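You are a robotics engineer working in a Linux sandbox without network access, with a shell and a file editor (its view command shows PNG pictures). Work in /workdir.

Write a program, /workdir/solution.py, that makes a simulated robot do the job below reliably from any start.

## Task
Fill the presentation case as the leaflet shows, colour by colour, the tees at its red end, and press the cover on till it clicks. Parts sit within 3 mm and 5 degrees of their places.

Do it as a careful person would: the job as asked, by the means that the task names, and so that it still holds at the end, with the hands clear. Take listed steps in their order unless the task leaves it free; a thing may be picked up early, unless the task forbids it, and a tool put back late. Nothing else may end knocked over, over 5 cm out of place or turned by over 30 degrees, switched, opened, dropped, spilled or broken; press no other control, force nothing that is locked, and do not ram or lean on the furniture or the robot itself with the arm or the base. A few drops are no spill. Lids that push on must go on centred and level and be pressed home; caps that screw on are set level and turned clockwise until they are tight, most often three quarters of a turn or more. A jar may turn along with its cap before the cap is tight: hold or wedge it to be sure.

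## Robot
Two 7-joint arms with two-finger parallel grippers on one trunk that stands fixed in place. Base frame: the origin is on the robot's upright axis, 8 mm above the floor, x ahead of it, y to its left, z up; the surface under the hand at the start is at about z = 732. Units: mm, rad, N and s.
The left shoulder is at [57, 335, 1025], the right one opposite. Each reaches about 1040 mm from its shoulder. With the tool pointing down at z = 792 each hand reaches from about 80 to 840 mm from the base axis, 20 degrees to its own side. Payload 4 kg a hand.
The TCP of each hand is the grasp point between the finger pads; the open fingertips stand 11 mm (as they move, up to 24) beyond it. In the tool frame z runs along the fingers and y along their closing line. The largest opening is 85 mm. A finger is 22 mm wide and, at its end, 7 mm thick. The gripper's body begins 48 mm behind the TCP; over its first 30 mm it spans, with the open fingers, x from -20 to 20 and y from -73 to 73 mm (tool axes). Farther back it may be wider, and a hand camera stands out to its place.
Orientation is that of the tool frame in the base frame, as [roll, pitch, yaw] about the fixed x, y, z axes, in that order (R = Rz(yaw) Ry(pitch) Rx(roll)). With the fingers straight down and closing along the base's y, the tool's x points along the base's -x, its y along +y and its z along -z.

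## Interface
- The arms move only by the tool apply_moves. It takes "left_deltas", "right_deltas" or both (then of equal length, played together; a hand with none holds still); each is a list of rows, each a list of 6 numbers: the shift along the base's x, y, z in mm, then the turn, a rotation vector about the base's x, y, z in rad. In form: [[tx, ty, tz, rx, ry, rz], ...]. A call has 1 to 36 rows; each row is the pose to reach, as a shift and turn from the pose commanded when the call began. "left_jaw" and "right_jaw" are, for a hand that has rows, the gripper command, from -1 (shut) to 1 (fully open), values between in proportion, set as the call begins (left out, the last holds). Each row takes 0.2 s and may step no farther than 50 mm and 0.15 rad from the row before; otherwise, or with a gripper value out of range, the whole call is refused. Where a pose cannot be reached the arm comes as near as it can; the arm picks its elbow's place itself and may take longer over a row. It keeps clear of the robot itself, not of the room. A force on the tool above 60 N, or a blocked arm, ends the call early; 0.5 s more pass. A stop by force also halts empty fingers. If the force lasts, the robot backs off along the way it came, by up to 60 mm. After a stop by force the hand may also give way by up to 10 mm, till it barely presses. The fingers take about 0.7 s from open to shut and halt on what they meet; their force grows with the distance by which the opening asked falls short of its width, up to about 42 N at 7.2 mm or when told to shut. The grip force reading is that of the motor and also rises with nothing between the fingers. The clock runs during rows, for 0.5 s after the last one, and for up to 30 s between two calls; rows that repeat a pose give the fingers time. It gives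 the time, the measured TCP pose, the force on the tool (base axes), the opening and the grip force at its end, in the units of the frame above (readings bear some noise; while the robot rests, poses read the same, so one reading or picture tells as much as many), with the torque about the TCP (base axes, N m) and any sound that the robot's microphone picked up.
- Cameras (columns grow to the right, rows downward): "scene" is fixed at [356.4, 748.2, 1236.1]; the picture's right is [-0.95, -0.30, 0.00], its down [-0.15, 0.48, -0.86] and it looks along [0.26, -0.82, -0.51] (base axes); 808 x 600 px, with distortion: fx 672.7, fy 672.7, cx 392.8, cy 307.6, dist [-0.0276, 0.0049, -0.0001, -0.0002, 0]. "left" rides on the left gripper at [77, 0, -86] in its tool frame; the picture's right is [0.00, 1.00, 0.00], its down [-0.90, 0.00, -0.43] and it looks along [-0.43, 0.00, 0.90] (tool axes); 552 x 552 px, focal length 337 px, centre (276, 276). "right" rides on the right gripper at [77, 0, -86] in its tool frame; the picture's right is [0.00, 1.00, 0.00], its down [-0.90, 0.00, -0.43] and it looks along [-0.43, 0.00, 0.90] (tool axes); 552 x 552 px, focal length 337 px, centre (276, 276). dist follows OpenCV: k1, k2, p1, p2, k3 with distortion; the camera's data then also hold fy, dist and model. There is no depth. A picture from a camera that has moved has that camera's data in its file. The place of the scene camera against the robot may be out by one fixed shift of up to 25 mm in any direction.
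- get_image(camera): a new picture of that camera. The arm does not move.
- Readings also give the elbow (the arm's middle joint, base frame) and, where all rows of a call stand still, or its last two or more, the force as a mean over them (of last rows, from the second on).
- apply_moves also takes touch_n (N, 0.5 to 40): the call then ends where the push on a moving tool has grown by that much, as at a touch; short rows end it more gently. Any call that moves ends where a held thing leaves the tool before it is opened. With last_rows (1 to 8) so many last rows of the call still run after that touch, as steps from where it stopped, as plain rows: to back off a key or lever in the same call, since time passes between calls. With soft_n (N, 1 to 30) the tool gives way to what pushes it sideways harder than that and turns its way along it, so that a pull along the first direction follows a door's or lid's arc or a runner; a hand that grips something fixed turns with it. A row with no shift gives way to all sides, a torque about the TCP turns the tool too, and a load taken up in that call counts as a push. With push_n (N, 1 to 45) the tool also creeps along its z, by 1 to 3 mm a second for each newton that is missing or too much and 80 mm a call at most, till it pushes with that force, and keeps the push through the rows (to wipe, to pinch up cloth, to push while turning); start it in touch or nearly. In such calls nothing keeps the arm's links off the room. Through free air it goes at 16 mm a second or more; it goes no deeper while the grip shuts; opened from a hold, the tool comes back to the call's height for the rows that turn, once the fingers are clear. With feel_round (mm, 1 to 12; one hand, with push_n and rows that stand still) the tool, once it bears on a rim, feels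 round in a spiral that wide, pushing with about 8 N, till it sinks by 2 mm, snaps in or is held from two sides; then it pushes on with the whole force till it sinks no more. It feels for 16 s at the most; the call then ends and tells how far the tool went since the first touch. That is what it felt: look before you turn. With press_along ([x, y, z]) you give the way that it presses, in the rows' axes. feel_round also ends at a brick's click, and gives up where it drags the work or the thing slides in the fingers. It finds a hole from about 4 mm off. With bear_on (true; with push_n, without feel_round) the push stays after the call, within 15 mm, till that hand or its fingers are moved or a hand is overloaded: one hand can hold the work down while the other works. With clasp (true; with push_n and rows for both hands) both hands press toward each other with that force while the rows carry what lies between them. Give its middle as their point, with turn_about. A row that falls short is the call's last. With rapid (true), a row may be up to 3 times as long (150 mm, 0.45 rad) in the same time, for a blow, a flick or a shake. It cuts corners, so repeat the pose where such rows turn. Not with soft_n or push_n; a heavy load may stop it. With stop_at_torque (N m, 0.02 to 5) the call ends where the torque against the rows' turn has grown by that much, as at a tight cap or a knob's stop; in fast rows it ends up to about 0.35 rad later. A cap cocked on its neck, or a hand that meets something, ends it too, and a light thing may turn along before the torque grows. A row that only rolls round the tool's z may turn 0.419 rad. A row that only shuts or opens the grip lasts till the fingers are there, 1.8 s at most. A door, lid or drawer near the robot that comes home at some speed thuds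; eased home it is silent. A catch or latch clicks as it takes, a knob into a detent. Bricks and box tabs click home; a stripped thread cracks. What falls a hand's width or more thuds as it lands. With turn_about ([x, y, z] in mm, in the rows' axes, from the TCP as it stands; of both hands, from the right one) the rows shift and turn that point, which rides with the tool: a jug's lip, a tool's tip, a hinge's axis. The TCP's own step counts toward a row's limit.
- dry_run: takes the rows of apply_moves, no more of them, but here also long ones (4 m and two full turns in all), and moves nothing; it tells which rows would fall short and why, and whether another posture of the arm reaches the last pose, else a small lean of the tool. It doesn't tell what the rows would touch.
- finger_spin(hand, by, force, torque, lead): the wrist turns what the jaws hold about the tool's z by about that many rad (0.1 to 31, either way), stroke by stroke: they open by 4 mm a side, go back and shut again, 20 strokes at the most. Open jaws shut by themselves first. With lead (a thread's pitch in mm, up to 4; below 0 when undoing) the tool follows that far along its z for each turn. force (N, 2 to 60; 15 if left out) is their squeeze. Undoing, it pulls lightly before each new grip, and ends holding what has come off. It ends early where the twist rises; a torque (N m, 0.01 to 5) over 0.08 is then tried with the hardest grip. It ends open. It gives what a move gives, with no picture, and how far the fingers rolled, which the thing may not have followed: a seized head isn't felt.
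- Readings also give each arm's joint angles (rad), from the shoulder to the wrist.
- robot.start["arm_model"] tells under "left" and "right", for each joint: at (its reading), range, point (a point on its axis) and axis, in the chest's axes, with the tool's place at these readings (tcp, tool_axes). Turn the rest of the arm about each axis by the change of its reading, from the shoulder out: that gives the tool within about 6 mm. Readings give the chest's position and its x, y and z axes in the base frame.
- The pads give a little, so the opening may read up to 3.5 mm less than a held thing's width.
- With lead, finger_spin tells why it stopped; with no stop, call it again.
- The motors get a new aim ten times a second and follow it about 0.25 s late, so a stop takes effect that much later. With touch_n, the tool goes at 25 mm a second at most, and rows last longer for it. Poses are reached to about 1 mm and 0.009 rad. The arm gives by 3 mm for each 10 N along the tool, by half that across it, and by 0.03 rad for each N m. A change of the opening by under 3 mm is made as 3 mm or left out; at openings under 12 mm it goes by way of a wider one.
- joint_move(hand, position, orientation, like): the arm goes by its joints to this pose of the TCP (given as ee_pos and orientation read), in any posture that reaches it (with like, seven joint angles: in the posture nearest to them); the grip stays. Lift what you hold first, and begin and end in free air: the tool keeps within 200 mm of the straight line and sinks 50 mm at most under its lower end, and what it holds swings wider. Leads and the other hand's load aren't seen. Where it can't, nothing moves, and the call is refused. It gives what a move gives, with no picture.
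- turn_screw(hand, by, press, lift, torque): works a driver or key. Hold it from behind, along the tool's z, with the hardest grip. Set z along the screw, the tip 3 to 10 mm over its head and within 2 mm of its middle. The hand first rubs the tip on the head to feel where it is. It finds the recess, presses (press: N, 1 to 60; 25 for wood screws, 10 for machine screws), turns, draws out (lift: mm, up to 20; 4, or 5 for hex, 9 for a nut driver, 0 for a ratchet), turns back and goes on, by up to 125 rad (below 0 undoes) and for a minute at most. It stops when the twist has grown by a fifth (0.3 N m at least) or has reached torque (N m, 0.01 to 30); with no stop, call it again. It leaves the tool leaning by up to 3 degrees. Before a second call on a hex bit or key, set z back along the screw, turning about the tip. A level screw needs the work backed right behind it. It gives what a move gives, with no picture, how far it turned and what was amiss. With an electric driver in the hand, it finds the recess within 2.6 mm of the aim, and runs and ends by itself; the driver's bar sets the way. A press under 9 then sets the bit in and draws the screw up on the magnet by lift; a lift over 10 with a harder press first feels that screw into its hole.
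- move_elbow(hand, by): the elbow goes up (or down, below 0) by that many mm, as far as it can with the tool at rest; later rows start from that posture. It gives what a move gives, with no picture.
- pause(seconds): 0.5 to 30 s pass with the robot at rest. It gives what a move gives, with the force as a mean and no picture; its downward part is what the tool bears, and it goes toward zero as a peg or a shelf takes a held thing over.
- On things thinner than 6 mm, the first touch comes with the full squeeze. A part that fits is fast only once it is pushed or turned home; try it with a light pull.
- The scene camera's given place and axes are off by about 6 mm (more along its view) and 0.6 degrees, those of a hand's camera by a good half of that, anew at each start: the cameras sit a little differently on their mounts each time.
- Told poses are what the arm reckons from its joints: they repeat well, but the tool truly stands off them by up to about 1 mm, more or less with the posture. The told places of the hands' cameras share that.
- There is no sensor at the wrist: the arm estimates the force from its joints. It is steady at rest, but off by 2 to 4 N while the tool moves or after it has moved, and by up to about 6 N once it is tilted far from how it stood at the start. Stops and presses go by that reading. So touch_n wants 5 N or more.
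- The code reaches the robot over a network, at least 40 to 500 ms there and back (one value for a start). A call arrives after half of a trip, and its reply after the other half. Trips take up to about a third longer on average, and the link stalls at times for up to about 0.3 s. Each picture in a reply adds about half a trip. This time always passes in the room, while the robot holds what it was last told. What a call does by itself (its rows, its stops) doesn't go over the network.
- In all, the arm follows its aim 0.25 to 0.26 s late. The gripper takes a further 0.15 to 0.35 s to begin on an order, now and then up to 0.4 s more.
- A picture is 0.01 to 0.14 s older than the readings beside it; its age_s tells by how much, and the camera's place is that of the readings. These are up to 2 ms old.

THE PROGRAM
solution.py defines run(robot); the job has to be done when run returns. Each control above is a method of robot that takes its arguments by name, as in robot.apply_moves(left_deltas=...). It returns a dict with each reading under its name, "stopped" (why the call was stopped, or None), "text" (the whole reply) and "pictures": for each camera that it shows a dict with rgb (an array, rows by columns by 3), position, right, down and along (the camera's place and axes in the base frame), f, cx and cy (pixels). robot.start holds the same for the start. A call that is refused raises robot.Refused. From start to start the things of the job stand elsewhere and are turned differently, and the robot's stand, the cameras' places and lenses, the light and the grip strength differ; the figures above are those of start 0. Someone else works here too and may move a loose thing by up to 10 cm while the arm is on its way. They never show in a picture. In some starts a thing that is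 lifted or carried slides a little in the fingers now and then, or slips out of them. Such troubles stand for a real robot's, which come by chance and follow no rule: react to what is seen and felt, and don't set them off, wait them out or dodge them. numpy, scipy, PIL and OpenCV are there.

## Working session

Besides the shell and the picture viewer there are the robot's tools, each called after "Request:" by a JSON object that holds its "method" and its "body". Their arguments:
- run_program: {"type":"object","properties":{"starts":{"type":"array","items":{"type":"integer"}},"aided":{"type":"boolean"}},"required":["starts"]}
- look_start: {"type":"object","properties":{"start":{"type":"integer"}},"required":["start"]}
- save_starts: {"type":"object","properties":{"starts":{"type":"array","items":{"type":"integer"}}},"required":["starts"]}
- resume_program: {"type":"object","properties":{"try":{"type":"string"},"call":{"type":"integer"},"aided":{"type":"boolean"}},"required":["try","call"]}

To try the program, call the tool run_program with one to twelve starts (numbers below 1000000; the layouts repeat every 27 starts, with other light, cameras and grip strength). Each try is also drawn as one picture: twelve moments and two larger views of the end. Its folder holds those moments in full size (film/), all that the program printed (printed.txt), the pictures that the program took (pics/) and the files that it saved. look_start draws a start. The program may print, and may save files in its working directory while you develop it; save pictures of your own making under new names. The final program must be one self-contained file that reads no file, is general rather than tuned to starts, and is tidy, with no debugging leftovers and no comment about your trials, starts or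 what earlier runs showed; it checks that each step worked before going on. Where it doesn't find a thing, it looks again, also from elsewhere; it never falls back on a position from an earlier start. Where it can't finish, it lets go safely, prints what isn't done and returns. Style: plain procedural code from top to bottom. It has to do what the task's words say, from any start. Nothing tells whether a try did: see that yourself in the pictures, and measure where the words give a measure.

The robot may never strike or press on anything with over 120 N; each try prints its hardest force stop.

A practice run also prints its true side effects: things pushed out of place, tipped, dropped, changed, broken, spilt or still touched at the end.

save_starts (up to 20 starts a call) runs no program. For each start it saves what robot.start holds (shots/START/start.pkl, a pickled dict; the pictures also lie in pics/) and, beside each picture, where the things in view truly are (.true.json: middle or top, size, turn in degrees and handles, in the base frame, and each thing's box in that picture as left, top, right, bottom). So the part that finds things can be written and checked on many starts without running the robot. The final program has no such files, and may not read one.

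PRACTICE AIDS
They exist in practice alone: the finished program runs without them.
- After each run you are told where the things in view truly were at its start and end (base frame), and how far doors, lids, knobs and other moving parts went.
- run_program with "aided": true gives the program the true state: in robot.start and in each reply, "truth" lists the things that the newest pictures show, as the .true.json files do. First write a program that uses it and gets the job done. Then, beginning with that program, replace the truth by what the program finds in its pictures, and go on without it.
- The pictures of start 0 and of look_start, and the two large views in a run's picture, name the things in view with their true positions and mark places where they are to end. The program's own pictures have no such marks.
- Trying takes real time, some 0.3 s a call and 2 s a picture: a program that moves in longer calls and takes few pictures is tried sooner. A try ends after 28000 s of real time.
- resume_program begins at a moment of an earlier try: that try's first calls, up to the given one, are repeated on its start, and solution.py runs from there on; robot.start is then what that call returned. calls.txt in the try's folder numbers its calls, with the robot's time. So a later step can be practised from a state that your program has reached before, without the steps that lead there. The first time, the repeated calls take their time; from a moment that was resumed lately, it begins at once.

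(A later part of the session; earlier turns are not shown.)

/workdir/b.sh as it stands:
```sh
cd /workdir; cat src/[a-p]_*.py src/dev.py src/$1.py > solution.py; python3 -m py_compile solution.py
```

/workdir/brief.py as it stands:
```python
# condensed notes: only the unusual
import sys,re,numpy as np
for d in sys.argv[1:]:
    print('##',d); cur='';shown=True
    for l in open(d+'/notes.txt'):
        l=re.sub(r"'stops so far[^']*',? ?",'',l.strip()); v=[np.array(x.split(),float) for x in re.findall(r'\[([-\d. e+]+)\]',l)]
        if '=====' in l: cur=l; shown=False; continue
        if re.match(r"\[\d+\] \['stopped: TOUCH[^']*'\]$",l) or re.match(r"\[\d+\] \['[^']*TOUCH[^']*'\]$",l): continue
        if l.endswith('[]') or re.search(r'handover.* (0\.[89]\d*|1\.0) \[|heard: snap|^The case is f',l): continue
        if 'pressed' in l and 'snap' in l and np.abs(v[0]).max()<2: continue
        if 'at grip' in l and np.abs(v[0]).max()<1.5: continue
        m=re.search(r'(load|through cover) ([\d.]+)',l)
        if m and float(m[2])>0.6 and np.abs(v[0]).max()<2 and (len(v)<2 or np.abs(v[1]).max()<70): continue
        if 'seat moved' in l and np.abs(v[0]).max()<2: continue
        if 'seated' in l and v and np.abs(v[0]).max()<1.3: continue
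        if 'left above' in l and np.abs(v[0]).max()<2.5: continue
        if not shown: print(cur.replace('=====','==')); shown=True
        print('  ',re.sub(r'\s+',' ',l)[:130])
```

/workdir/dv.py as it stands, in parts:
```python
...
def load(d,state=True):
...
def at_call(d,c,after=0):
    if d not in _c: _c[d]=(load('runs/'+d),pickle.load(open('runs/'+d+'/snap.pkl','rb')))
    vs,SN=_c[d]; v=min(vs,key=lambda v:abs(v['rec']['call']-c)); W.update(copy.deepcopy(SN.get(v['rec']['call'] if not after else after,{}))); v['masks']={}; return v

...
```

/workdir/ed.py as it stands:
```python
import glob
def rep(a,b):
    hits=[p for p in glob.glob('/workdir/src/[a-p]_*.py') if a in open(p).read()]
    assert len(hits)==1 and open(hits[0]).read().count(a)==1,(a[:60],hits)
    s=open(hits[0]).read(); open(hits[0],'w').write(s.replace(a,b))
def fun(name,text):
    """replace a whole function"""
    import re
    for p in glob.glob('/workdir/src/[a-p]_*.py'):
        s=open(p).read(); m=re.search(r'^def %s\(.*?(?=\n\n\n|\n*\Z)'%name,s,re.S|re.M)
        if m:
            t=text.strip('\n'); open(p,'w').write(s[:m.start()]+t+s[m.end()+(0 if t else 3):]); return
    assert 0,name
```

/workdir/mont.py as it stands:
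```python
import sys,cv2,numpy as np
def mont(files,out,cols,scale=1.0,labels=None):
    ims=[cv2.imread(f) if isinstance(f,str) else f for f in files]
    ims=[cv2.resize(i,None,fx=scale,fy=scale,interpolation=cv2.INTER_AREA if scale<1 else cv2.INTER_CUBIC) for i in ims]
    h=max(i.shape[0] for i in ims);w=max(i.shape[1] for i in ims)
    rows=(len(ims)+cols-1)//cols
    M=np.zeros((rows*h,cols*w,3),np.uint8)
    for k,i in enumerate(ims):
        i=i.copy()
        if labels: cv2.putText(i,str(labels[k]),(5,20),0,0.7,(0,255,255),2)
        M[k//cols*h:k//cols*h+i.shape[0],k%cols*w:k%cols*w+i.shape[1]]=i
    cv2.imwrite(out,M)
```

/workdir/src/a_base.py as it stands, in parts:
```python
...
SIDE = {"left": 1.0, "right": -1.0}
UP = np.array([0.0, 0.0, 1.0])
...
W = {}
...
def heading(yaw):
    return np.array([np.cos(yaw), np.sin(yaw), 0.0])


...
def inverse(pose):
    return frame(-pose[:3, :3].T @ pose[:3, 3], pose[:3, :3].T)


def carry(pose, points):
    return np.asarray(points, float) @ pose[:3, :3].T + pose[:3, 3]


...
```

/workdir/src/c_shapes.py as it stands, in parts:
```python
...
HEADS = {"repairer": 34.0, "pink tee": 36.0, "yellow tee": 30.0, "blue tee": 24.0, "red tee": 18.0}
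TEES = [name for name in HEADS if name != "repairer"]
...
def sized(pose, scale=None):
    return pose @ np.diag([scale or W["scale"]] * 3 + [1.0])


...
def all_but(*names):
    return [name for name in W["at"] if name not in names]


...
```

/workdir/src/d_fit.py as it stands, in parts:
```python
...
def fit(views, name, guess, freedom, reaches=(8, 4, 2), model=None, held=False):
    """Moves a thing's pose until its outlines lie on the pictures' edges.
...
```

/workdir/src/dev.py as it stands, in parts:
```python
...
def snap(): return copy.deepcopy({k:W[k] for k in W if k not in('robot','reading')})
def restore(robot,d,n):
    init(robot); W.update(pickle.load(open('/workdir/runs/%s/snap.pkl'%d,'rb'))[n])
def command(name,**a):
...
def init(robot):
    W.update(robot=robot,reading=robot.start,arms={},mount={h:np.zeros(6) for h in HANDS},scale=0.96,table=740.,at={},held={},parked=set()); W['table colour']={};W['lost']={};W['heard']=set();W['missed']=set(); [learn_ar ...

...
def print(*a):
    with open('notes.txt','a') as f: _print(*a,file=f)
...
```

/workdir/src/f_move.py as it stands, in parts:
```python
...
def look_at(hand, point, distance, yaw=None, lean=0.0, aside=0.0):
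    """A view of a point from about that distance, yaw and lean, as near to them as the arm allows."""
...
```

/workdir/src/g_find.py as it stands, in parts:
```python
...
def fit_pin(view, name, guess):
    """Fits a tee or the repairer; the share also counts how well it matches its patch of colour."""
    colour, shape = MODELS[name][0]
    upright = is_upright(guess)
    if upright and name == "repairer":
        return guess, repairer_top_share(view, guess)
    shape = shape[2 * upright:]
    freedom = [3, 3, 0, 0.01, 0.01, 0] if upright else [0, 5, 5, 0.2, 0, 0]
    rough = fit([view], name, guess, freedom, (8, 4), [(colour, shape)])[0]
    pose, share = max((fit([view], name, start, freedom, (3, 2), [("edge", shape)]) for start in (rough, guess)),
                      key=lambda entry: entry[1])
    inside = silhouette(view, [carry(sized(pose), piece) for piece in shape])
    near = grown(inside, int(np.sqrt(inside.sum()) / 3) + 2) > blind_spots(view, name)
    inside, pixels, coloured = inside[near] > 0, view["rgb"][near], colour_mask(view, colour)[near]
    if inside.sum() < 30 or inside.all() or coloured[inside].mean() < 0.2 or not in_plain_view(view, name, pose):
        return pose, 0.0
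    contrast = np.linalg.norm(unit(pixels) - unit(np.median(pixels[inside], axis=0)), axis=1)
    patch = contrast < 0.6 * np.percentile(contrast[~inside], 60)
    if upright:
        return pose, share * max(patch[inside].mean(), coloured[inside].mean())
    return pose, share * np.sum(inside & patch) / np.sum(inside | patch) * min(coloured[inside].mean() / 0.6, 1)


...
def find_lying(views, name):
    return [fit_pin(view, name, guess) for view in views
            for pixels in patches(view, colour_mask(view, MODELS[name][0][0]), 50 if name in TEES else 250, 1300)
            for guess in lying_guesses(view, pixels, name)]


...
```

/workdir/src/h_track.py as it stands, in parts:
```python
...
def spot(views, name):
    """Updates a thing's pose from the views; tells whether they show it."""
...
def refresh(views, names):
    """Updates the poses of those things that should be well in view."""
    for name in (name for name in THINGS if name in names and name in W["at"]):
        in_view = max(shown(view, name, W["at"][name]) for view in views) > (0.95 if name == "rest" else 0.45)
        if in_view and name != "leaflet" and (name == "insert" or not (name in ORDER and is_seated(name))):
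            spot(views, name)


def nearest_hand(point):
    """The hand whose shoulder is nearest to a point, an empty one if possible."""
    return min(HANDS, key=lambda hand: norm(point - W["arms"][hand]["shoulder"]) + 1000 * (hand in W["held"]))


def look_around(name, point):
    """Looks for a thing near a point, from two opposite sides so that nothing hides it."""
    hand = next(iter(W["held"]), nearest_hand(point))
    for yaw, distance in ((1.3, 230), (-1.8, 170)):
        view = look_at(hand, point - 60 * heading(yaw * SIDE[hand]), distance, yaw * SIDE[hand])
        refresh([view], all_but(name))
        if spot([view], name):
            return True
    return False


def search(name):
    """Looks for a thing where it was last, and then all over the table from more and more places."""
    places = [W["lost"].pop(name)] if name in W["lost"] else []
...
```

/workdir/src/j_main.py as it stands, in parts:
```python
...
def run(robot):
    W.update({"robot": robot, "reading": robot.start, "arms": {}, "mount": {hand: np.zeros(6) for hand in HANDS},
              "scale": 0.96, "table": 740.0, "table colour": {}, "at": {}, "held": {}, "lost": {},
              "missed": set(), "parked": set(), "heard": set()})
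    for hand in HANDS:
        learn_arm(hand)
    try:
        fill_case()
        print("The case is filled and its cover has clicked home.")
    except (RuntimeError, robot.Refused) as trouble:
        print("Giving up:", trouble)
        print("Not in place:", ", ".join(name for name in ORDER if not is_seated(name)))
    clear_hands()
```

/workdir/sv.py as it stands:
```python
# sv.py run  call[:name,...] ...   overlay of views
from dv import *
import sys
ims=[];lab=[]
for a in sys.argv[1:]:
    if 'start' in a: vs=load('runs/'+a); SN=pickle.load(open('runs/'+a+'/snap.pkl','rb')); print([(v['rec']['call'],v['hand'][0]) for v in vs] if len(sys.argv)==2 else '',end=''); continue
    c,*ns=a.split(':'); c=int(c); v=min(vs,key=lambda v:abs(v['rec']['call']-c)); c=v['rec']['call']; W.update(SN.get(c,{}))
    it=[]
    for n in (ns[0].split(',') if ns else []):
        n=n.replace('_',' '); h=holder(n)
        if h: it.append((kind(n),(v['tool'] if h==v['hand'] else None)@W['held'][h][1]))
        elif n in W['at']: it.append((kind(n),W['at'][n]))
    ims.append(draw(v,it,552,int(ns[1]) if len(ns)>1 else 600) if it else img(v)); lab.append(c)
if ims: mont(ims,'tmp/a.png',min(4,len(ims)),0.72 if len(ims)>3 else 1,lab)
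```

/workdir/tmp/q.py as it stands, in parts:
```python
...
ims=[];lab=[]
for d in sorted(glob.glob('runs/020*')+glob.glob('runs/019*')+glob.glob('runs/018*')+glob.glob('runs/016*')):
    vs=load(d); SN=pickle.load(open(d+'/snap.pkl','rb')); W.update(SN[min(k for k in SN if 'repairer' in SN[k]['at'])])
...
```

Request:
{"method": "run_program", "body": {"starts": [23,24,25,26,29,30,43,44], "aided": true}}

```text
start 23: the program ran to its end; ended at 627 s after 288 calls; force stops 0; side effects: none; picture: runs/021_start23/film.png
truly, at the start (base frame, mm): presentation case middle [668.0, -46.0, 764.0], turned 21.0 degrees; green insert middle [475.0, 161.0, 770.0], turned -179.0 degrees; white lake ball middle [799.0, 226.0, 777.0], turned 78.0 degrees; yellow lake ball middle [729.0, 283.0, 777.0], turned 79.0 degrees; white lake ball middle [743.0, 155.0, 777.0], turned 78.0 degrees; orange lake ball middle [736.0, 219.0, 777.0], turned 79.0 degrees; pink lake ball middle [806.0, 161.0, 777.0], turned 77.0 degrees; orange lake ball middle [792.0, 290.0, 777.0], turned 80.0 degrees; pitch mark repairer middle [767.0, -217.0, 780.0], turned -88.0 degrees; red castle tee middle [773.0, -346.0, 772.0], turned -88.0 degrees; blue castle tee middle [763.0, -162.0, 755.0], turned 6.0 degrees; yellow castle tee middle [774.0, -389.0, 778.0], turned -88.0 degrees; pink castle tee middle [771.0, -304.0, 781.0], turned -88.0 degrees; clear cover middle [563.0, -308.0, 794.0], turned 161.0 degrees; tee block middle [771.0, -303.0, 761.0], turned -88.0 degrees
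truly, at the end (base frame, mm): presentation case middle [669.0, -46.0, 764.0], turned 21.0 degrees; green insert middle [669.0, -46.0, 782.0], turned 21.0 degrees; white lake ball middle [680.0, -14.0, 796.0], turned -70.0 degrees; yellow lake ball middle [635.0, -31.0, 796.0], turned 39.0 degrees; white lake ball middle [590.0, -48.0, 796.0], turned 37.0 degrees; orange lake ball middle [608.0, -97.0, 796.0], turned -21.0 degrees; pink lake ball middle [653.0, -80.0, 796.0], turned 48.0 degrees; orange lake ball middle [698.0, -63.0, 796.0], turned -40.0 degrees; pitch mark repairer middle [707.0, 8.0, 789.0], turned -159.0 degrees; red castle tee middle [759.0, -53.0, 782.0], turned -60.0 degrees; blue castle tee middle [750.0, -29.0, 785.0], turned -38.0 degrees; yellow castle tee middle [741.0, -6.0, 787.0], turned -9.0 degrees; pink castle tee middle [732.0, 18.0, 790.0], turned -120.0 degrees; clear cover middle [669.0, -46.0, 806.0], turned 21.0 degrees

start 24: the program ran to its end; ended at 570 s after 282 calls; force stops 0; side effects: none; picture: runs/021_start24/film.png
truly, at the start (base frame, mm): presentation case middle [470.0, 12.0, 749.0], turned -27.0 degrees; green insert middle [506.0, 272.0, 755.0], turned 158.0 degrees; white lake ball middle [779.0, 248.0, 762.0], turned 74.0 degrees; yellow lake ball middle [711.0, 311.0, 762.0], turned 73.0 degrees; white lake ball middle [715.0, 181.0, 762.0], turned 74.0 degrees; orange lake ball middle [713.0, 246.0, 762.0], turned 74.0 degrees; pink lake ball middle [780.0, 183.0, 762.0], turned 75.0 degrees; orange lake ball middle [777.0, 313.0, 762.0], turned 72.0 degrees; pitch mark repairer middle [680.0, -221.0, 764.0], turned -109.0 degrees; red castle tee middle [819.0,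 -295.0, 741.0], turned -180.0 degrees; blue castle tee middle [749.0, -81.0, 741.0], turned -156.0 degrees; yellow castle tee middle [626.0, -379.0, 762.0], turned -109.0 degrees; pink castle tee middle [653.0, -301.0, 765.0], turned -109.0 degrees; clear cover middle [458.0, -265.0, 778.0], turned 111.0 degrees; tee block middle [653.0, -301.0, 747.0], turned -109.0 degrees
truly, at the end (base frame, mm): presentation case middle [472.0, 12.0, 749.0], turned -27.0 degrees; green insert middle [472.0, 12.0, 766.0], turned -28.0 degrees; white lake ball middle [502.0, 25.0, 780.0], turned 17.0 degrees; yellow lake ball middle [460.0, 46.0, 780.0], turned 27.0 degrees; white lake ball middle [419.0, 68.0, 780.0], turned 27.0 degrees; orange lake ball middle [395.0, 23.0, 780.0], turned 17.0 degrees; pink lake ball middle [437.0, 2.0, 780.0], turned 78.0 degrees; orange lake ball middle [478.0, -20.0, 780.0], turned -175.0 degrees; pitch mark repairer middle [535.0, 19.0, 774.0], turned -27.0 degrees; red castle tee middle [525.0, -57.0, 766.0], turned -6.0 degrees; blue castle tee middle [535.0, -35.0, 769.0], turned 63.0 degrees; yellow castle tee middle [547.0, -14.0, 772.0], turned 1.0 degrees; pink castle tee middle [559.0, 8.0, 775.0], turned -66.0 degrees; clear cover middle [472.0, 12.0, 789.0], turned 153.0 degrees; tee block middle [652.0, -301.0, 747.0], turned -109.0 degrees

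start 25: the program ran to its end; ended at 480 s after 225 calls; force stops 0; side effects: none; picture: runs/021_start25/film.png
truly, at the start (base frame, mm): presentation case middle [495.0, -13.0, 759.0], turned -180.0 degrees; green insert middle [420.0, 245.0, 764.0], turned -83.0 degrees; white lake ball middle [694.0, 294.0, 771.0], turned 88.0 degrees; yellow lake ball middle [615.0, 342.0, 771.0], turned 88.0 degrees; white lake ball middle [652.0, 211.0, 771.0], turned 88.0 degrees; orange lake ball middle [633.0, 276.0, 771.0], turned 88.0 degrees; pink lake ball middle [713.0, 229.0, 771.0], turned 88.0 degrees; orange lake ball middle [675.0, 359.0, 771.0], turned 88.0 degrees; pitch mark repairer middle [702.0, -115.0, 774.0], turned -83.0 degrees; red castle tee middle [643.0, -269.0, 750.0], turned 48.0 degrees; blue castle tee middle [682.0, -176.0, 750.0], turned -166.0 degrees; yellow castle tee middle [722.0, -285.0, 772.0], turned -83.0 degrees; pink castle tee middle [712.0, -201.0, 775.0], turned -83.0 degrees; clear cover middle [461.0, -252.0, 788.0], turned -171.0 degrees; ball rest middle [664.0, 285.0, 749.0], turned -74.0 degrees; tee block middle [712.0, -201.0, 756.0], turned -83.0 degrees
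truly, at the end (base frame, mm): presentation case middle [495.0, -13.0, 759.0], turned -180.0 degrees; green insert middle [495.0, -14.0, 776.0], turned -180.0 degrees; white lake ball middle [474.0, -40.0, 790.0], turned 37.0 degrees; yellow lake ball middle [522.0, -39.0, 790.0], turned 49.0 degrees; white lake ball middle [570.0, -39.0, 790.0], turned 59.0 degrees; orange lake ball middle [570.0, 13.0, 790.0], turned -122.0 degrees; pink lake ball middle [522.0, 12.0, 790.0], turned 98.0 degrees; orange lake ball middle [474.0, 12.0, 790.0], turned -103.0 degrees; pitch mark repairer middle [441.0, -50.0, 784.0], turned -180.0 degrees; blue castle tee middle [680.0, -176.0, 750.0], turned -166.0 degrees; pink castle tee middle [415.0, -52.0, 785.0], turned -49.0 degrees; clear cover middle [461.0, -252.0, 788.0], turned -171.0 degrees; ball rest middle [664.0, 285.0, 749.0], turned -74.0 degrees

start 26: the program ran to its end; ended at 679 s after 287 calls; force stops 0; side effects: none; picture: runs/021_start26/film.png
truly, at the start (base frame, mm): presentation case middle [607.0, -114.0, 747.0], turned 179.0 degrees; green insert middle [421.0, 189.0, 753.0], turned -54.0 degrees; white lake ball middle [729.0, 221.0, 760.0], turned 77.0 degrees; yellow lake ball middle [661.0, 281.0, 760.0], turned 82.0 degrees; white lake ball middle [673.0, 149.0, 760.0], turned 72.0 degrees; orange lake ball middle [667.0, 215.0, 760.0], turned 77.0 degrees; pink lake ball middle [735.0, 155.0, 760.0], turned 79.0 degrees; orange lake ball middle [723.0, 286.0, 760.0], turned 76.0 degrees; pitch mark repairer middle [743.0, -223.0, 763.0], turned -87.0 degrees; red castle tee middle [784.0, -281.0, 739.0], turned 175.0 degrees; blue castle tee middle [623.0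, -253.0, 739.0], turned -2.0 degrees; yellow castle tee middle [753.0, -390.0, 761.0], turned -87.0 degrees; pink castle tee middle [748.0, -307.0, 763.0], turned -87.0 degrees; clear cover middle [568.0, -422.0, 776.0], turned -108.0 degrees; ball rest middle [698.0, 218.0, 738.0], turned -85.0 degrees; tee block middle [748.0, -307.0, 745.0], turned -87.0 degrees
truly, at the end (base frame, mm): presentation case middle [608.0, -114.0, 747.0], turned 179.0 degrees; green insert middle [608.0, -114.0, 764.0], turned 179.0 degrees; white lake ball middle [587.0, -139.0, 778.0], turned 37.0 degrees; yellow lake ball middle [634.0, -140.0, 778.0], turned -180.0 degrees; white lake ball middle [681.0, -141.0, 778.0], turned 62.0 degrees; orange lake ball middle [682.0, -90.0, 778.0], turned 157.0 degrees; pink lake ball middle [635.0, -89.0, 778.0], turned 100.0 degrees; orange lake ball middle [588.0, -89.0, 778.0], turned -43.0 degrees; pitch mark repairer middle [556.0, -149.0, 772.0], turned -1.0 degrees; red castle tee middle [530.0, -76.0, 764.0], turned 10.0 degrees; blue castle tee middle [529.0, -101.0, 767.0], turned 89.0 degrees; yellow castle tee middle [530.0, -126.0, 770.0], turned -102.0 degrees; pink castle tee middle [528.0, -150.0, 773.0], turned -142.0 degrees; clear cover middle [608.0, -114.0, 788.0], turned 0.0 degrees

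start 29: the program ran to its end; ended at 654 s after 267 calls; force stops 0; side effects: none; picture: runs/021_start29/film.png
truly, at the start (base frame, mm): presentation case middle [530.0, 79.0, 758.0], turned -175.0 degrees; green insert middle [409.0, 259.0, 764.0], turned 10.0 degrees; white lake ball middle [737.0, 351.0, 771.0], turned 70.0 degrees; yellow lake ball middle [675.0, 418.0, 771.0], turned 63.0 degrees; white lake ball middle [669.0, 290.0, 771.0], turned 76.0 degrees; orange lake ball middle [672.0, 354.0, 771.0], turned 70.0 degrees; pink lake ball middle [735.0, 287.0, 771.0], turned 63.0 degrees; orange lake ball middle [740.0, 415.0, 771.0], turned 76.0 degrees; pitch mark repairer middle [733.0, -93.0, 774.0], turned -93.0 degrees; red castle tee middle [651.0, -138.0, 749.0], turned 155.0 degrees; blue castle tee middle [729.0, 23.0, 749.0], turned -53.0 degrees; yellow castle tee middle [723.0, -270.0, 772.0], turned -93.0 degrees; pink castle tee middle [728.0, -182.0, 775.0], turned -93.0 degrees; clear cover middle [494.0, -211.0, 788.0], turned 59.0 degrees; ball rest middle [705.0, 353.0, 748.0], turned -92.0 degrees; tee block middle [728.0, -182.0, 755.0], turned -93.0 degrees
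truly, at the end (base frame, mm): presentation case middle [532.0, 80.0, 758.0], turned -175.0 degrees; green insert middle [533.0, 79.0, 776.0], turned -175.0 degrees; white lake ball middle [513.0, 50.0, 790.0], turned 24.0 degrees; yellow lake ball middle [563.0, 55.0, 790.0], turned 18.0 degrees; white lake ball middle [612.0, 59.0, 790.0], turned 52.0 degrees; orange lake ball middle [608.0, 113.0, 790.0], turned 36.0 degrees; pink lake ball middle [558.0, 108.0, 790.0], turned 68.0 degrees; orange lake ball middle [508.0, 104.0, 790.0], turned -139.0 degrees; pitch mark repairer middle [481.0, 37.0, 784.0], turned -175.0 degrees; red castle tee middle [446.0, 111.0, 776.0], turned 16.0 degrees; blue castle tee middle [448.0, 84.0, 779.0], turned 95.0 degrees; yellow castle tee middle [450.0, 59.0, 782.0], turned 45.0 degrees; pink castle tee middle [452.0, 33.0, 785.0], turned -45.0 degrees; clear cover middle [532.0, 80.0, 801.0], turned 5.0 degrees; ball rest middle [704.0, 353.0, 748.0], turned -93.0 degrees

start 30: the program ran to its end; ended at 652 s after 274 calls; force stops 0; side effects: none; picture: runs/021_start30/film.png
truly, at the start (base frame, mm): presentation case middle [505.0, -58.0, 754.0], turned -115.0 degrees; green insert middle [466.0, 265.0, 760.0], turned -161.0 degrees; white lake ball middle [764.0, 259.0, 766.0], turned 60.0 degrees; yellow lake ball middle [714.0, 337.0, 766.0], turned 56.0 degrees; white lake ball middle [686.0, 211.0, 766.0], turned 64.0 degrees; orange lake ball middle [699.0, 274.0, 766.0], turned 60.0 degrees; pink lake ball middle [750.0, 197.0, 766.0], turned 65.0 degrees; orange lake ball middle [778.0, 322.0, 766.0], turned 53.0 degrees; pitch mark repairer middle [704.0, -214.0, 769.0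], turned -89.0 degrees; red castle tee middle [785.0, -288.0, 746.0], turned -9.0 degrees; blue castle tee middle [657.0, -121.0, 746.0], turned 115.0 degrees; yellow castle tee middle [707.0, -382.0, 768.0], turned -89.0 degrees; pink castle tee middle [706.0, -299.0, 770.0], turned -89.0 degrees; clear cover middle [436.0, -325.0, 783.0], turned -168.0 degrees; ball rest middle [732.0, 267.0, 745.0], turned -103.0 degrees
truly, at the end (base frame, mm): presentation case middle [505.0, -60.0, 754.0], turned -115.0 degrees; green insert middle [506.0, -60.0, 771.0], turned -115.0 degrees; white lake ball middle [521.0, -89.0, 785.0], turned 66.0 degrees; yellow lake ball middle [540.0, -46.0, 785.0], turned 1.0 degrees; white lake ball middle [560.0, -4.0, 785.0], turned 60.0 degrees; orange lake ball middle [514.0, 18.0, 785.0], turned 135.0 degrees; pink lake ball middle [494.0, -25.0, 785.0], turned 18.0 degrees; orange lake ball middle [474.0, -68.0, 785.0], turned -21.0 degrees; pitch mark repairer middle [517.0, -122.0, 779.0], turned -115.0 degrees; red castle tee middle [439.0, -116.0, 771.0], turned 66.0 degrees; blue castle tee middle [462.0, -126.0, 774.0], turned -25.0 degrees; yellow castle tee middle [484.0, -136.0, 777.0], turned -15.0 degrees; pink castle tee middle [506.0, -147.0, 780.0], turned -44.0 degrees; clear cover middle [505.0, -60.0, 795.0], turned -115.0 degrees; tee block middle [706.0, -298.0, 751.0], turned -89.0 degrees

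start 43: the program ran to its end; ended at 655 s after 283 calls; force stops 0; side effects: none; picture: runs/021_start43/film.png
truly, at the start (base frame, mm): presentation case middle [501.0, 69.0, 756.0], turned -175.0 degrees; green insert middle [403.0, 256.0, 762.0], turned -147.0 degrees; white lake ball middle [757.0, 316.0, 768.0], turned 70.0 degrees; yellow lake ball middle [692.0, 381.0, 768.0], turned 62.0 degrees; white lake ball middle [688.0, 256.0, 768.0], turned 78.0 degrees; orange lake ball middle [690.0, 319.0, 768.0], turned 70.0 degrees; pink lake ball middle [755.0, 254.0, 768.0], turned 78.0 degrees; orange lake ball middle [759.0, 379.0, 768.0], turned 63.0 degrees; pitch mark repairer middle [728.0, -120.0, 771.0], turned -88.0 degrees; red castle tee middle [861.0, -219.0, 747.0], turned 29.0 degrees; blue castle tee middle [743.0, 0.0, 747.0], turned -96.0 degrees; yellow castle tee middle [734.0, -290.0, 769.0], turned -88.0 degrees; pink castle tee middle [731.0, -206.0, 772.0], turned -88.0 degrees; clear cover middle [575.0, -245.0, 785.0], turned 122.0 degrees; tee block middle [731.0, -205.0, 753.0], turned -88.0 degrees
truly, at the end (base frame, mm): presentation case middle [503.0, 70.0, 756.0], turned -175.0 degrees; green insert middle [504.0, 70.0, 773.0], turned -175.0 degrees; white lake ball middle [485.0, 42.0, 787.0], turned 16.0 degrees; yellow lake ball middle [533.0, 47.0, 787.0], turned 18.0 degrees; white lake ball middle [580.0, 51.0, 787.0], turned 54.0 degrees; orange lake ball middle [575.0, 102.0, 787.0], turned 26.0 degrees; pink lake ball middle [528.0, 98.0, 787.0], turned 105.0 degrees; orange lake ball middle [481.0, 93.0, 787.0], turned 68.0 degrees; pitch mark repairer middle [454.0, 29.0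, 781.0], turned 6.0 degrees; red castle tee middle [421.0, 99.0, 773.0], turned 59.0 degrees; blue castle tee middle [423.0, 75.0, 776.0], turned 95.0 degrees; yellow castle tee middle [426.0, 50.0, 779.0], turned 36.0 degrees; pink castle tee middle [428.0, 26.0, 781.0], turned -45.0 degrees; clear cover middle [503.0, 70.0, 796.0], turned -175.0 degrees

start 44: the program ran to its end; ended at 558 s after 271 calls; force stops 0; side effects: none; picture: runs/021_start44/film.png
truly, at the start (base frame, mm): presentation case middle [636.0, 23.0, 764.0], turned 11.0 degrees; green insert middle [485.0, 292.0, 770.0], turned -9.0 degrees; white lake ball middle [762.0, 245.0, 776.0], turned 72.0 degrees; yellow lake ball middle [697.0, 311.0, 776.0], turned 71.0 degrees; white lake ball middle [697.0, 180.0, 776.0], turned 73.0 degrees; orange lake ball middle [697.0, 245.0, 776.0], turned 72.0 degrees; pink lake ball middle [762.0, 180.0, 776.0], turned 75.0 degrees; orange lake ball middle [763.0, 310.0, 776.0], turned 69.0 degrees; pitch mark repairer middle [741.0, -241.0, 779.0], turned -85.0 degrees; red castle tee middle [828.0, -329.0, 755.0], turned 13.0 degrees; blue castle tee middle [825.0, -197.0, 755.0], turned -58.0 degrees; yellow castle tee middle [755.0, -407.0, 777.0], turned -85.0 degrees; pink castle tee middle [748.0, -325.0, 780.0], turned -85.0 degrees; clear cover middle [536.0, -244.0, 793.0], turned -84.0 degrees; tee block middle [748.0, -324.0, 761.0], turned -85.0 degrees; ball rest middle [730.0, 245.0, 755.0], turned -90.0 degrees
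truly, at the end (base frame, mm): presentation case middle [636.0, 25.0, 764.0], turned 11.0 degrees; green insert middle [636.0, 25.0, 781.0], turned 12.0 degrees; white lake ball middle [651.0, 54.0, 794.0], turned 43.0 degrees; yellow lake ball middle [605.0, 44.0, 794.0], turned 33.0 degrees; white lake ball middle [559.0, 35.0, 794.0], turned 44.0 degrees; orange lake ball middle [569.0, -15.0, 794.0], turned 42.0 degrees; pink lake ball middle [615.0, -5.0, 794.0], turned 116.0 degrees; orange lake ball middle [661.0, 4.0, 794.0], turned 40.0 degrees; pitch mark repairer middle [679.0, 71.0, 788.0], turned 11.0 degrees; red castle tee middle [720.0, 5.0, 781.0], turned -1.0 degrees; blue castle tee middle [715.0, 28.0, 784.0], turned -79.0 degrees; yellow castle tee middle [711.0, 52.0, 786.0], turned -77.0 degrees; pink castle tee middle [706.0, 77.0, 789.0], turned -169.0 degrees; clear cover middle [636.0, 25.0, 804.0], turned 11.0 degrees
```

```bash
cd /workdir && python3 brief.py runs/021_*
```

```text
## runs/021_start23
182 == blue tee 378.4
   [189] ['stopped in row 5 (right hand): the held thing left the tool']
   Trying again: the blue tee has left the fingers
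   [211] ['heard: thud', 'stopped in row 8 (left hand): the held thing left the tool']
   Trying again: the blue tee has left the fingers
270 == cover 583.1
   278 load 0.87 [ 4.14 -0.24 0.71] [ 2.73 -6.07 2.69]
   288 END 627.2
## runs/021_start24
165 == pink tee 318.8
   174 load 0.57 [ 2.27 0.2 -4.63] [ -1.32 -38.17 -0.13]
   176 left above [ 0.93 0.06 23.12] [-1.5 -0.3 1.1]
   180 left above [-0.86 -0.03 22.51] [-2.2 -0.4 0.6]
   182 load 0.55 [-0.05 0.01 0. ] [-2.53 5.72 -0.04]
   184 left above [-0.25 0.42 23.06] [-0.4 -0.3 0.5]
   186 load 0.51 [0.95 0.25 0. ] [-0.8 28.89 -0.09]
   188 left above [0.14 0.08 4.28] [-0.3 -0.3 0.9]
192 == blue tee 364.2
   214 left above [ 0.13 -0.37 2.54] [1.8 0.6 0.6]
263 == cover 525.2
   282 END 569.5
## runs/021_start25
180 == blue tee 371.0
   Trying again: the blue tee was not seen under the hand
   Trying again: the blue tee was not seen under the hand
   Trying again: the blue tee was not seen under the hand
   Trying again: the blue tee was not seen under the hand
   Trying again: no hand can get at the blue tee
   Trying again: no hand can get at the blue tee
   Trying again: no hand can get at the blue tee
   Trying again: no hand can get at the blue tee
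   Giving up: the blue tee could not be put in its place
   Not in place: blue tee, yellow tee, red tee, cover
   225 END 479.9
## runs/021_start26
30 == insert 64.3
   38 load 0.9 [-0.21 0.73 2.49] [ 2.26 -32.34 5.43]
   Trying again: the insert is not where it was
111 == white ball 3 241.2
   120 load 0.97 [-0.51 0.06 -7.1 ] [0. 0. 0.]
140 == orange ball 4 306.5
   148 load 0.96 [-1.22 0.23 -4.58] [0. 0. 0.]
154 == orange ball 6 338.1
   162 load 0.99 [-0.74 0.51 -3.25] [0. 0. 0.]
269 == cover 633.6
   287 END 679.0
## runs/021_start29
179 == blue tee 417.3
   201 load 0.57 [-0.19 -0.06 0. ] [ 1.03 -1.22 -0.1 ]
221 == red tee 533.6
   249 seated white ball 1 [0.26 1.31 0. ]
   249 seated orange ball 4 [-0.06 1.35 0. ]
249 == cover 606.0
   264 pressed [ 2.41 -0.32 -0.75] {'snap'}
   267 END 653.6
## runs/021_start30
30 == insert 65.0
   38 load 0.98 [ 0.09 -0.3 4. ] [ 4.1 -52.6 3.54]
   Trying again: the insert is not where it was
96 == white ball 1 208.8
   104 load 0.96 [-0.17 -0.04 -2.94] [0. 0. 0.]
124 == pink ball 5 271.8
   132 load 0.91 [ 0.42 0.67 -5.09] [0. 0. 0.]
152 == orange ball 6 335.3
   161 load 1.0 [-0.94 -0.14 -2.79] [0. 0. 0.]
255 == cover 599.0
   274 END 652.2
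## runs/021_start43
32 == insert 72.7
   40 load 0.99 [-0.66 0.65 2.61] [ -3.43 -18.72 3.5 ]
65 == repairer 136.7
   75 left above [0.69 0.21 3.29] [ 1.2 -0.2 -0.3]
263 == cover 601.6
   272 load 0.94 [-2.35 -0.04 10.79] [3.2 1.06 3.68]
   280 pressed [ 3.37 1.41 -4.74] {'snap'}
   283 END 655.0
## runs/021_start44
252 == cover 512.3
   267 left above [0.66 0.52 3.32] [-0.3 1.3 -2.8]
   271 END 557.6
```

```bash
cd /workdir && python3 sv.py 021_start25; python3 sv.py 021_start25 181:blue_tee:70 184:blue_tee:70 186:blue_tee:70 188:blue_tee:70 021_start24 174:pink_tee:40 178:pink_tee:40 182:pink_tee:40 186:pink_tee:40
```

```text
[(3, 'r'), (5, 'r'), (7, 'r'), (10, 'l'), (12, 'l'), (14, 'l'), (16, 'l'), (18, 'l'), (20, 'l'), (22, 'l'), (24, 'l'), (26, 'l'), (28, 'l'), (30, 'l'), (32, 'l'), (38, 'l'), (48, 'l'), (51, 'r'), (53, 'r'), (55, 'r'), (57, 'r'), (59, 'r'), (61, 'r'), (63, 'r'), (66, 'r'), (72, 'r'), (78, 'r'), (81, 'l'), (87, 'l'), (93, 'l'), (95, 'l'), (101, 'l'), (107, 'l'), (109, 'l'), (115, 'l'), (121, 'l'), (123, 'l'), (129, 'l'), (135, 'l'), (137, 'l'), (144, 'l'), (150, 'l'), (152, 'l'), (159, 'l'), (165, 'l'), (168, 'r'), (174, 'r'), (180, 'r'), (182, 'r'), (185, 'r'), (188, 'l'), (190, 'l'), (192, 'l'), (196, 'r'), (198, 'r'), (200, 'r'), (202, 'r'), (204, 'r'), (206, 'r'), (208, 'r'), (210, 'r'), (212, 'r'), (214, 'r'), (216, 'r'), (218, 'r'), (220, 'r'), (222, 'r'), (224, 'r')]
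```

View /workdir/tmp/a.png

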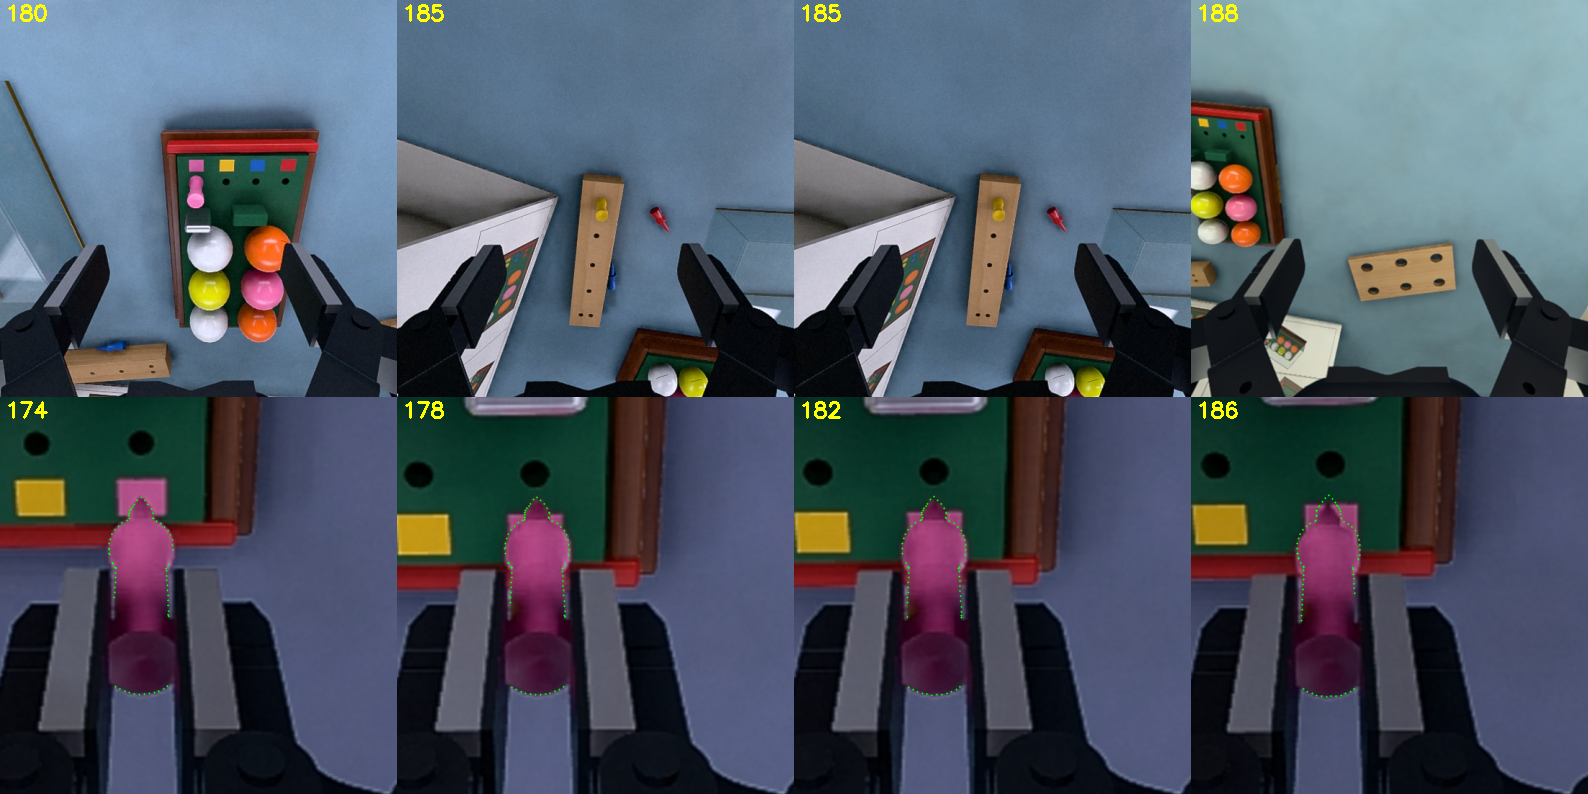

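```bash
cd /workdir && python3 sv.py 021_start25 196:blue_tee,block:10 198:blue_tee,block:10 200:blue_tee:50 202:blue_tee:50 208:blue_tee:50 210:blue_tee:50 214:blue_tee:50 224:blue_tee:50; cat > tmp/q2.py <<'EOF'
from dv import *
for c in (182,192,196,198,200,202,204,206,208,210,212,214,216,218,220):
    v=at_call('021_start25',c); P=W['at'].get('blue tee'); t=v['rec']['truth']; t=t.get('things',[]) if isinstance(t,dict) else t
    print(c,None if P is None else (carry(inverse(W['at']['block']),carry(sized(P),[UP*-20,UP*24])).ravel(), round(fit_pin(v,'blue tee',P)[1],2)),W['at']['block'][:2,3],[(x['centre'][:2]) for x in t if x['name'] in('blue castle tee','tee block')])
EOF
./py tmp/q2.py
```

```text
182 None [ 712.21 -201.3 ] [[680.0, -176.0], [712.0, -201.0]]
192 None [ 711.84 -200.61] [[680.0, -176.0]]
196 None [ 711.84 -200.61] [[680.0, -176.0], [712.0, -201.0]]
198 None [ 711.84 -200.61] [[680.0, -176.0], [712.0, -201.0]]
200 (array([ -7.24, -26.8 ,   5.75, -49.16, -31.28,   5.75]), np.float64(0.65)) [ 712.67 -201.46] [[680.0, -176.0], [712.0, -201.0]]
202 (array([ -6.69, -26.71,   5.75, -48.61, -31.16,   5.75]), np.float64(0.4)) [ 712.52 -200.91] [[680.0, -176.0], [712.0, -201.0]]
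204 (array([ -7.61, -27.22,   5.75, -49.55, -31.53,   5.75]), np.float64(0.54)) [ 712.32 -201.2 ] [[680.0, -176.0], [712.0, -201.0]]
206 (array([ -7.52, -27.2 ,   5.75, -49.46, -31.52,   5.75]), np.float64(0.4)) [ 712.29 -201.12] [[680.0, -176.0], [712.0, -201.0]]
208 (array([ -7.71, -27.59,   5.75, -49.74, -30.91,   5.75]), np.float64(0.49)) [ 712.54 -201.15] [[680.0, -176.0], [712.0, -201.0]]
210 (array([ -7.71, -27.47,   5.75, -49.74, -30.75,   5.75]), np.float64(0.4)) [ 712.43 -201.14] [[680.0, -176.0], [712.0, -201.0]]
212 (array([ -7.46, -27.39,   5.75, -49.45, -31.16,   5.75]), np.float64(0.72)) [ 712.15 -201.17] [[680.0, -176.0], [712.0, -201.0]]
214 (array([ -7.5 , -27.73,   5.75, -49.5 , -31.45,   5.75]), np.float64(0.4)) [ 712.49 -201.13] [[680.0, -176.0], [712.0, -201.0]]
216 (array([ -7.89, -22.77,   5.75, -49.02, -32.02,   5.75]), np.float64(0.58)) [ 712.28 -201.37] [[680.0, -176.0], [712.0, -201.0]]
218 (array([ -7.88, -22.98,   5.75, -49.02, -32.17,   5.75]), np.float64(0.54)) [ 711.97 -200.78] [[680.0, -176.0], [712.0, -201.0]]
220 (array([ -7.97, -22.78,   5.75, -49.05, -32.25,   5.75]), np.float64(0.57)) [ 712.16 -201.05] [[680.0, -176.0], [712.0, -201.0]]
```

View /workdir/tmp/a.png

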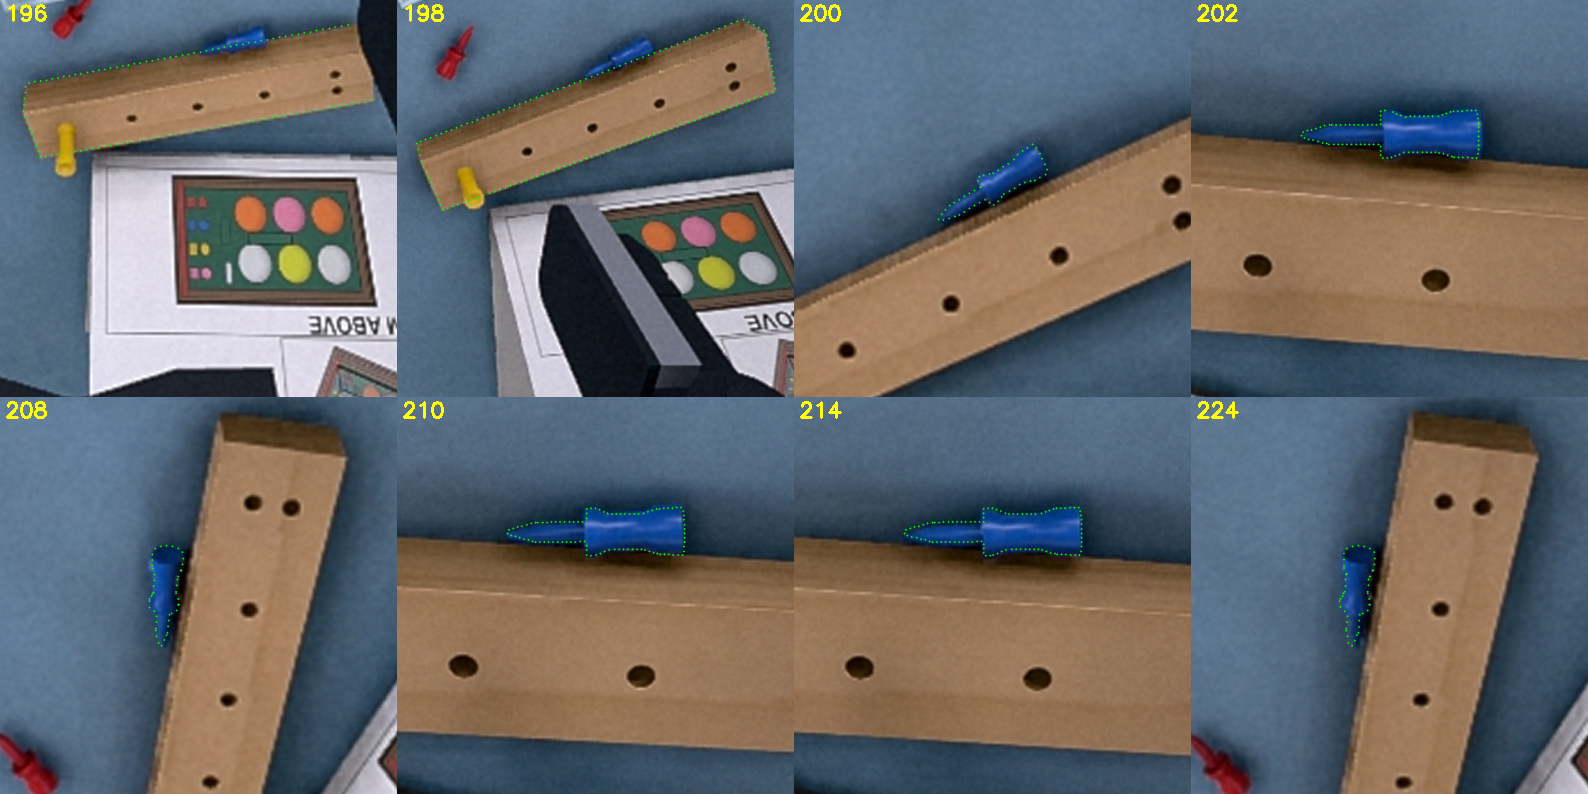

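```bash
cd /workdir && cat > tmp/e1.py <<'EOF'
from ed import *
rep('''    patch = contrast < 0.6 * np.percentile(contrast[~inside], 60)
    if upright:
        return pose, share * max(patch[inside].mean(), coloured[inside].mean())
    return pose, share * np.sum(inside & patch) / np.sum(inside | patch) * min(coloured[inside].mean() / 0.6, 1)''',
'''    alike = contrast < 0.6 * np.percentile(contrast[~inside], [[60], [30]])
    if upright:
        return pose, share * max(alike[0, inside].mean(), coloured[inside].mean())
    overlap = np.sum(inside & alike, axis=1) / np.sum(inside | alike, axis=1)
    return pose, share * overlap.max() * min(coloured[inside].mean() / 0.6, 1)''')
fun('look_around','''
def look_around(name, point):
    """Looks for a thing near a point from up to three sides, each time going on with the next side."""
    hand = next(iter(W["held"]), nearest_hand(point))
    for _ in range(3):
        yaw, distance = ((1.3, 230), (-1.8, 170), (-0.2, 200))[W["looks"] % 3]
        W["looks"] += 1
        view = look_at(hand, point - 60 * heading(yaw * SIDE[hand]), distance, yaw * SIDE[hand])
        refresh([view], all_but(name))
        if spot([view], name):
            return True
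    return False
''')
rep('''"missed": set(), "parked"''','''"looks": 0, "missed": set(), "parked"''')
EOF
./py tmp/e1.py && sed -i "s/W\['missed'\]=set();/W['missed']=set();W['looks']=0;/" src/dev.py && sh b.sh x5 && cat > tmp/q2.py <<'EOF'
from dv import *
for c in (5,7,168,196,198,200,202,204,206,208,212,216):
    v=at_call('021_start25',c,max(c,40)); W['at'].pop('blue tee',None)
    print(c,[(carry(inverse(W['at']['block']),carry(sized(P),[UP*-20,UP*24]))[:,:2].ravel(), round(s,2)) for P,s in find_lying([v],'blue tee') if s>0.25])
# load fits of tees
for d in sorted(glob.glob('runs/021*')+glob.glob('runs/019*')):
    vs=load(d); SN=pickle.load(open(d+'/snap.pkl','rb')); seen=set()
    for v in vs:
        if v['held'].get(v['hand'],[0])[0] in TEES and v['held'][v['hand']][1][2,2]<-0.7:
            c=v['rec']['call']; W.update(copy.deepcopy(SN[c-1])); name,grip=W['held'][v['hand']]; v['held']=dict(W['held']); o=[]
            if name in seen: continue
            seen.add(name)
            t=v['rec']['truth']; t=t.get('things',[]) if isinstance(t,dict) else t; x=[x for x in t if x['name']==name.replace(' ',' castle ')]
            for depth in (0,5):
                rough = fit([v], name, grip, [5, 0.7, depth, 0, 0, 0], (24, 12, 5), held=True)[0]
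                pose, share = max((fit([v], name, start, [5, 0.7, depth,0.01, 0.06, 0.01], (8, 5, 3, 2), held=True) for start in (grip, rough)), key=lambda entry: entry[1])
                o+=[share,*(pose-grip)[[0,2],3]]
            e=carry(inverse(v['tool']),x[0]['centre'])-carry(sized(grip),UP*(HEADS[name]-20)/2) if x else np.zeros(3)
            if o[0]<0.65 or abs(o[1])>1.2 or abs(e[[0,2]]).max()>1.8: print(d[5:],c,name,np.array(o),e[[0,2]])
EOF
./py tmp/q2.py
```

```text
5 [(array([ -9.78, -21.85, -51.51, -27.8 ]), np.float64(0.65)), (array([-61.08, -29.35, -18.99, -26.92]), np.float64(0.4))]
7 [(array([-68.71, -22.93, -26.69, -26.34]), np.float64(0.25)), (array([ -7.81, -24.73, -49.9 , -27.17]), np.float64(0.61))]
168 [(array([-60.18, -32.64, -18.39, -27.08]), np.float64(0.37)), (array([ -7.25, -26.47, -49.13, -31.3 ]), np.float64(0.64))]
196 [(array([ -7.11, -24.99, -48.79, -31.32]), np.float64(0.6)), (array([-68.22, -28.74, -26.07, -29.69]), np.float64(0.31))]
198 [(array([-56.38, -25.35, -14.79, -32.26]), np.float64(0.37)), (array([ -6.91, -26.42, -48.8 , -31.18]), np.float64(0.74))]
200 [(array([-59.55, -28.4 , -17.4 , -28.4 ]), np.float64(0.36)), (array([ -7.24, -26.8 , -49.16, -31.28]), np.float64(0.7))]
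202 [(array([ -9.65, -27.34, -51.64, -31.18]), np.float64(0.56)), (array([-60.32, -33.03, -18.38, -28.68]), np.float64(0.34))]
204 [(array([ -7.61, -27.22, -49.55, -31.53]), np.float64(0.58)), (array([-62.6 , -32.71, -20.75, -27.56]), np.float64(0.33))]
206 [(array([ -6.91, -29.68, -49.05, -30.89]), np.float64(0.47)), (array([-59.15, -32.4 , -17.06, -29.89]), np.float64(0.3))]
208 [(array([ -7.71, -27.59, -49.74, -30.91]), np.float64(0.63)), (array([-62.83, -35.43, -21.59, -26.65]), np.float64(0.44))]
212 [(array([ -7.44, -27.34, -49.43, -31.18]), np.float64(0.72)), (array([-56.35, -29.58, -14.46, -24.91]), np.float64(0.38))]
216 [(array([ -7.9 , -22.77, -49.03, -32.03]), np.float64(0.63)), (array([-62.53, -33.94, -20.89, -27.31]), np.float64(0.39))]
019_start10 167 pink tee [ 0.53  0.61  0.    0.62  3.11 -4.5 ] [0.78 0.18]
019_start10 235 red tee [ 0.97  1.25  0.    1.    1.83 -0.91] [0.86 0.81]
019_start12 194 blue tee [ 0.79 -0.05  0.    0.79  0.17 -0.4 ] [-1.82  0.68]
019_start14 177 pink tee [ 0.63 -0.14  0.    0.78  4.11 -8.17] [ 0.01 -0.2 ]
019_start14 213 blue tee [ 0.77  0.38  0.    0.85  0.94 -1.  ] [-1.92  1.  ]
019_start14 228 yellow tee [ 0.8  -0.3   0.    0.9   2.31 -4.17] [ 2.13 -0.22]
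019_start18 170 pink tee [ 0.62 -0.38  0.    0.7   1.72 -4.2 ] [-0.26 -0.84]
019_start19 170 pink tee [ 0.68  1.38  0.    0.75  2.91 -2.74] [0.38 0.19]
019_start20 200 blue tee [ 0.84 -0.01  0.    0.93 -0.08  0.01] [-2.8   2.52]
019_start21 178 pink tee [ 0.62  0.31  0.    0.67  1.92 -3.59] [ 0.35 -0.14]
019_start21 220 yellow tee [ 0.91  1.38  0.    0.95  2.66 -2.1 ] [0.39 1.77]
019_start5 167 pink tee [ 0.84  1.3   0.    0.93  3.59 -3.98] [0.07 0.96]
019_start6 222 blue tee [ 0.56 -0.08  0.    0.57  0.6  -1.28] [-0.23  0.48]
019_start8 209 blue tee [ 0.61  0.36  0.    0.65  1.58 -2.27] [ 0.56 -0.8 ]
019_start8 250 red tee [ 0.86 -1.41  0.    0.87 -0.11 -1.83] [-0.78 -1.16]
021_start23 234 blue tee [ 0.79 -0.26  0.    0.89  1.88 -3.4 ] [-1.81  0.71]
021_start24 174 pink tee [ 0.49 -0.09  0.    0.57  2.27 -4.63] [ 0.25 -1.11]
021_start24 212 blue tee [ 0.7   0.16  0.    0.71  0.54 -0.64] [-2.02  1.32]
021_start29 201 blue tee [ 0.57 -0.19  0.    0.48  2.27 -2.04] [-0.94  0.41]
021_start30 247 red tee [ 1.   -1.17  0.    0.96 -2.69  2.21] [-2.72  2.01]
021_start43 255 red tee [ 0.98 -1.17  0.    0.98 -1.32  0.25] [ 0.4  -2.07]
```

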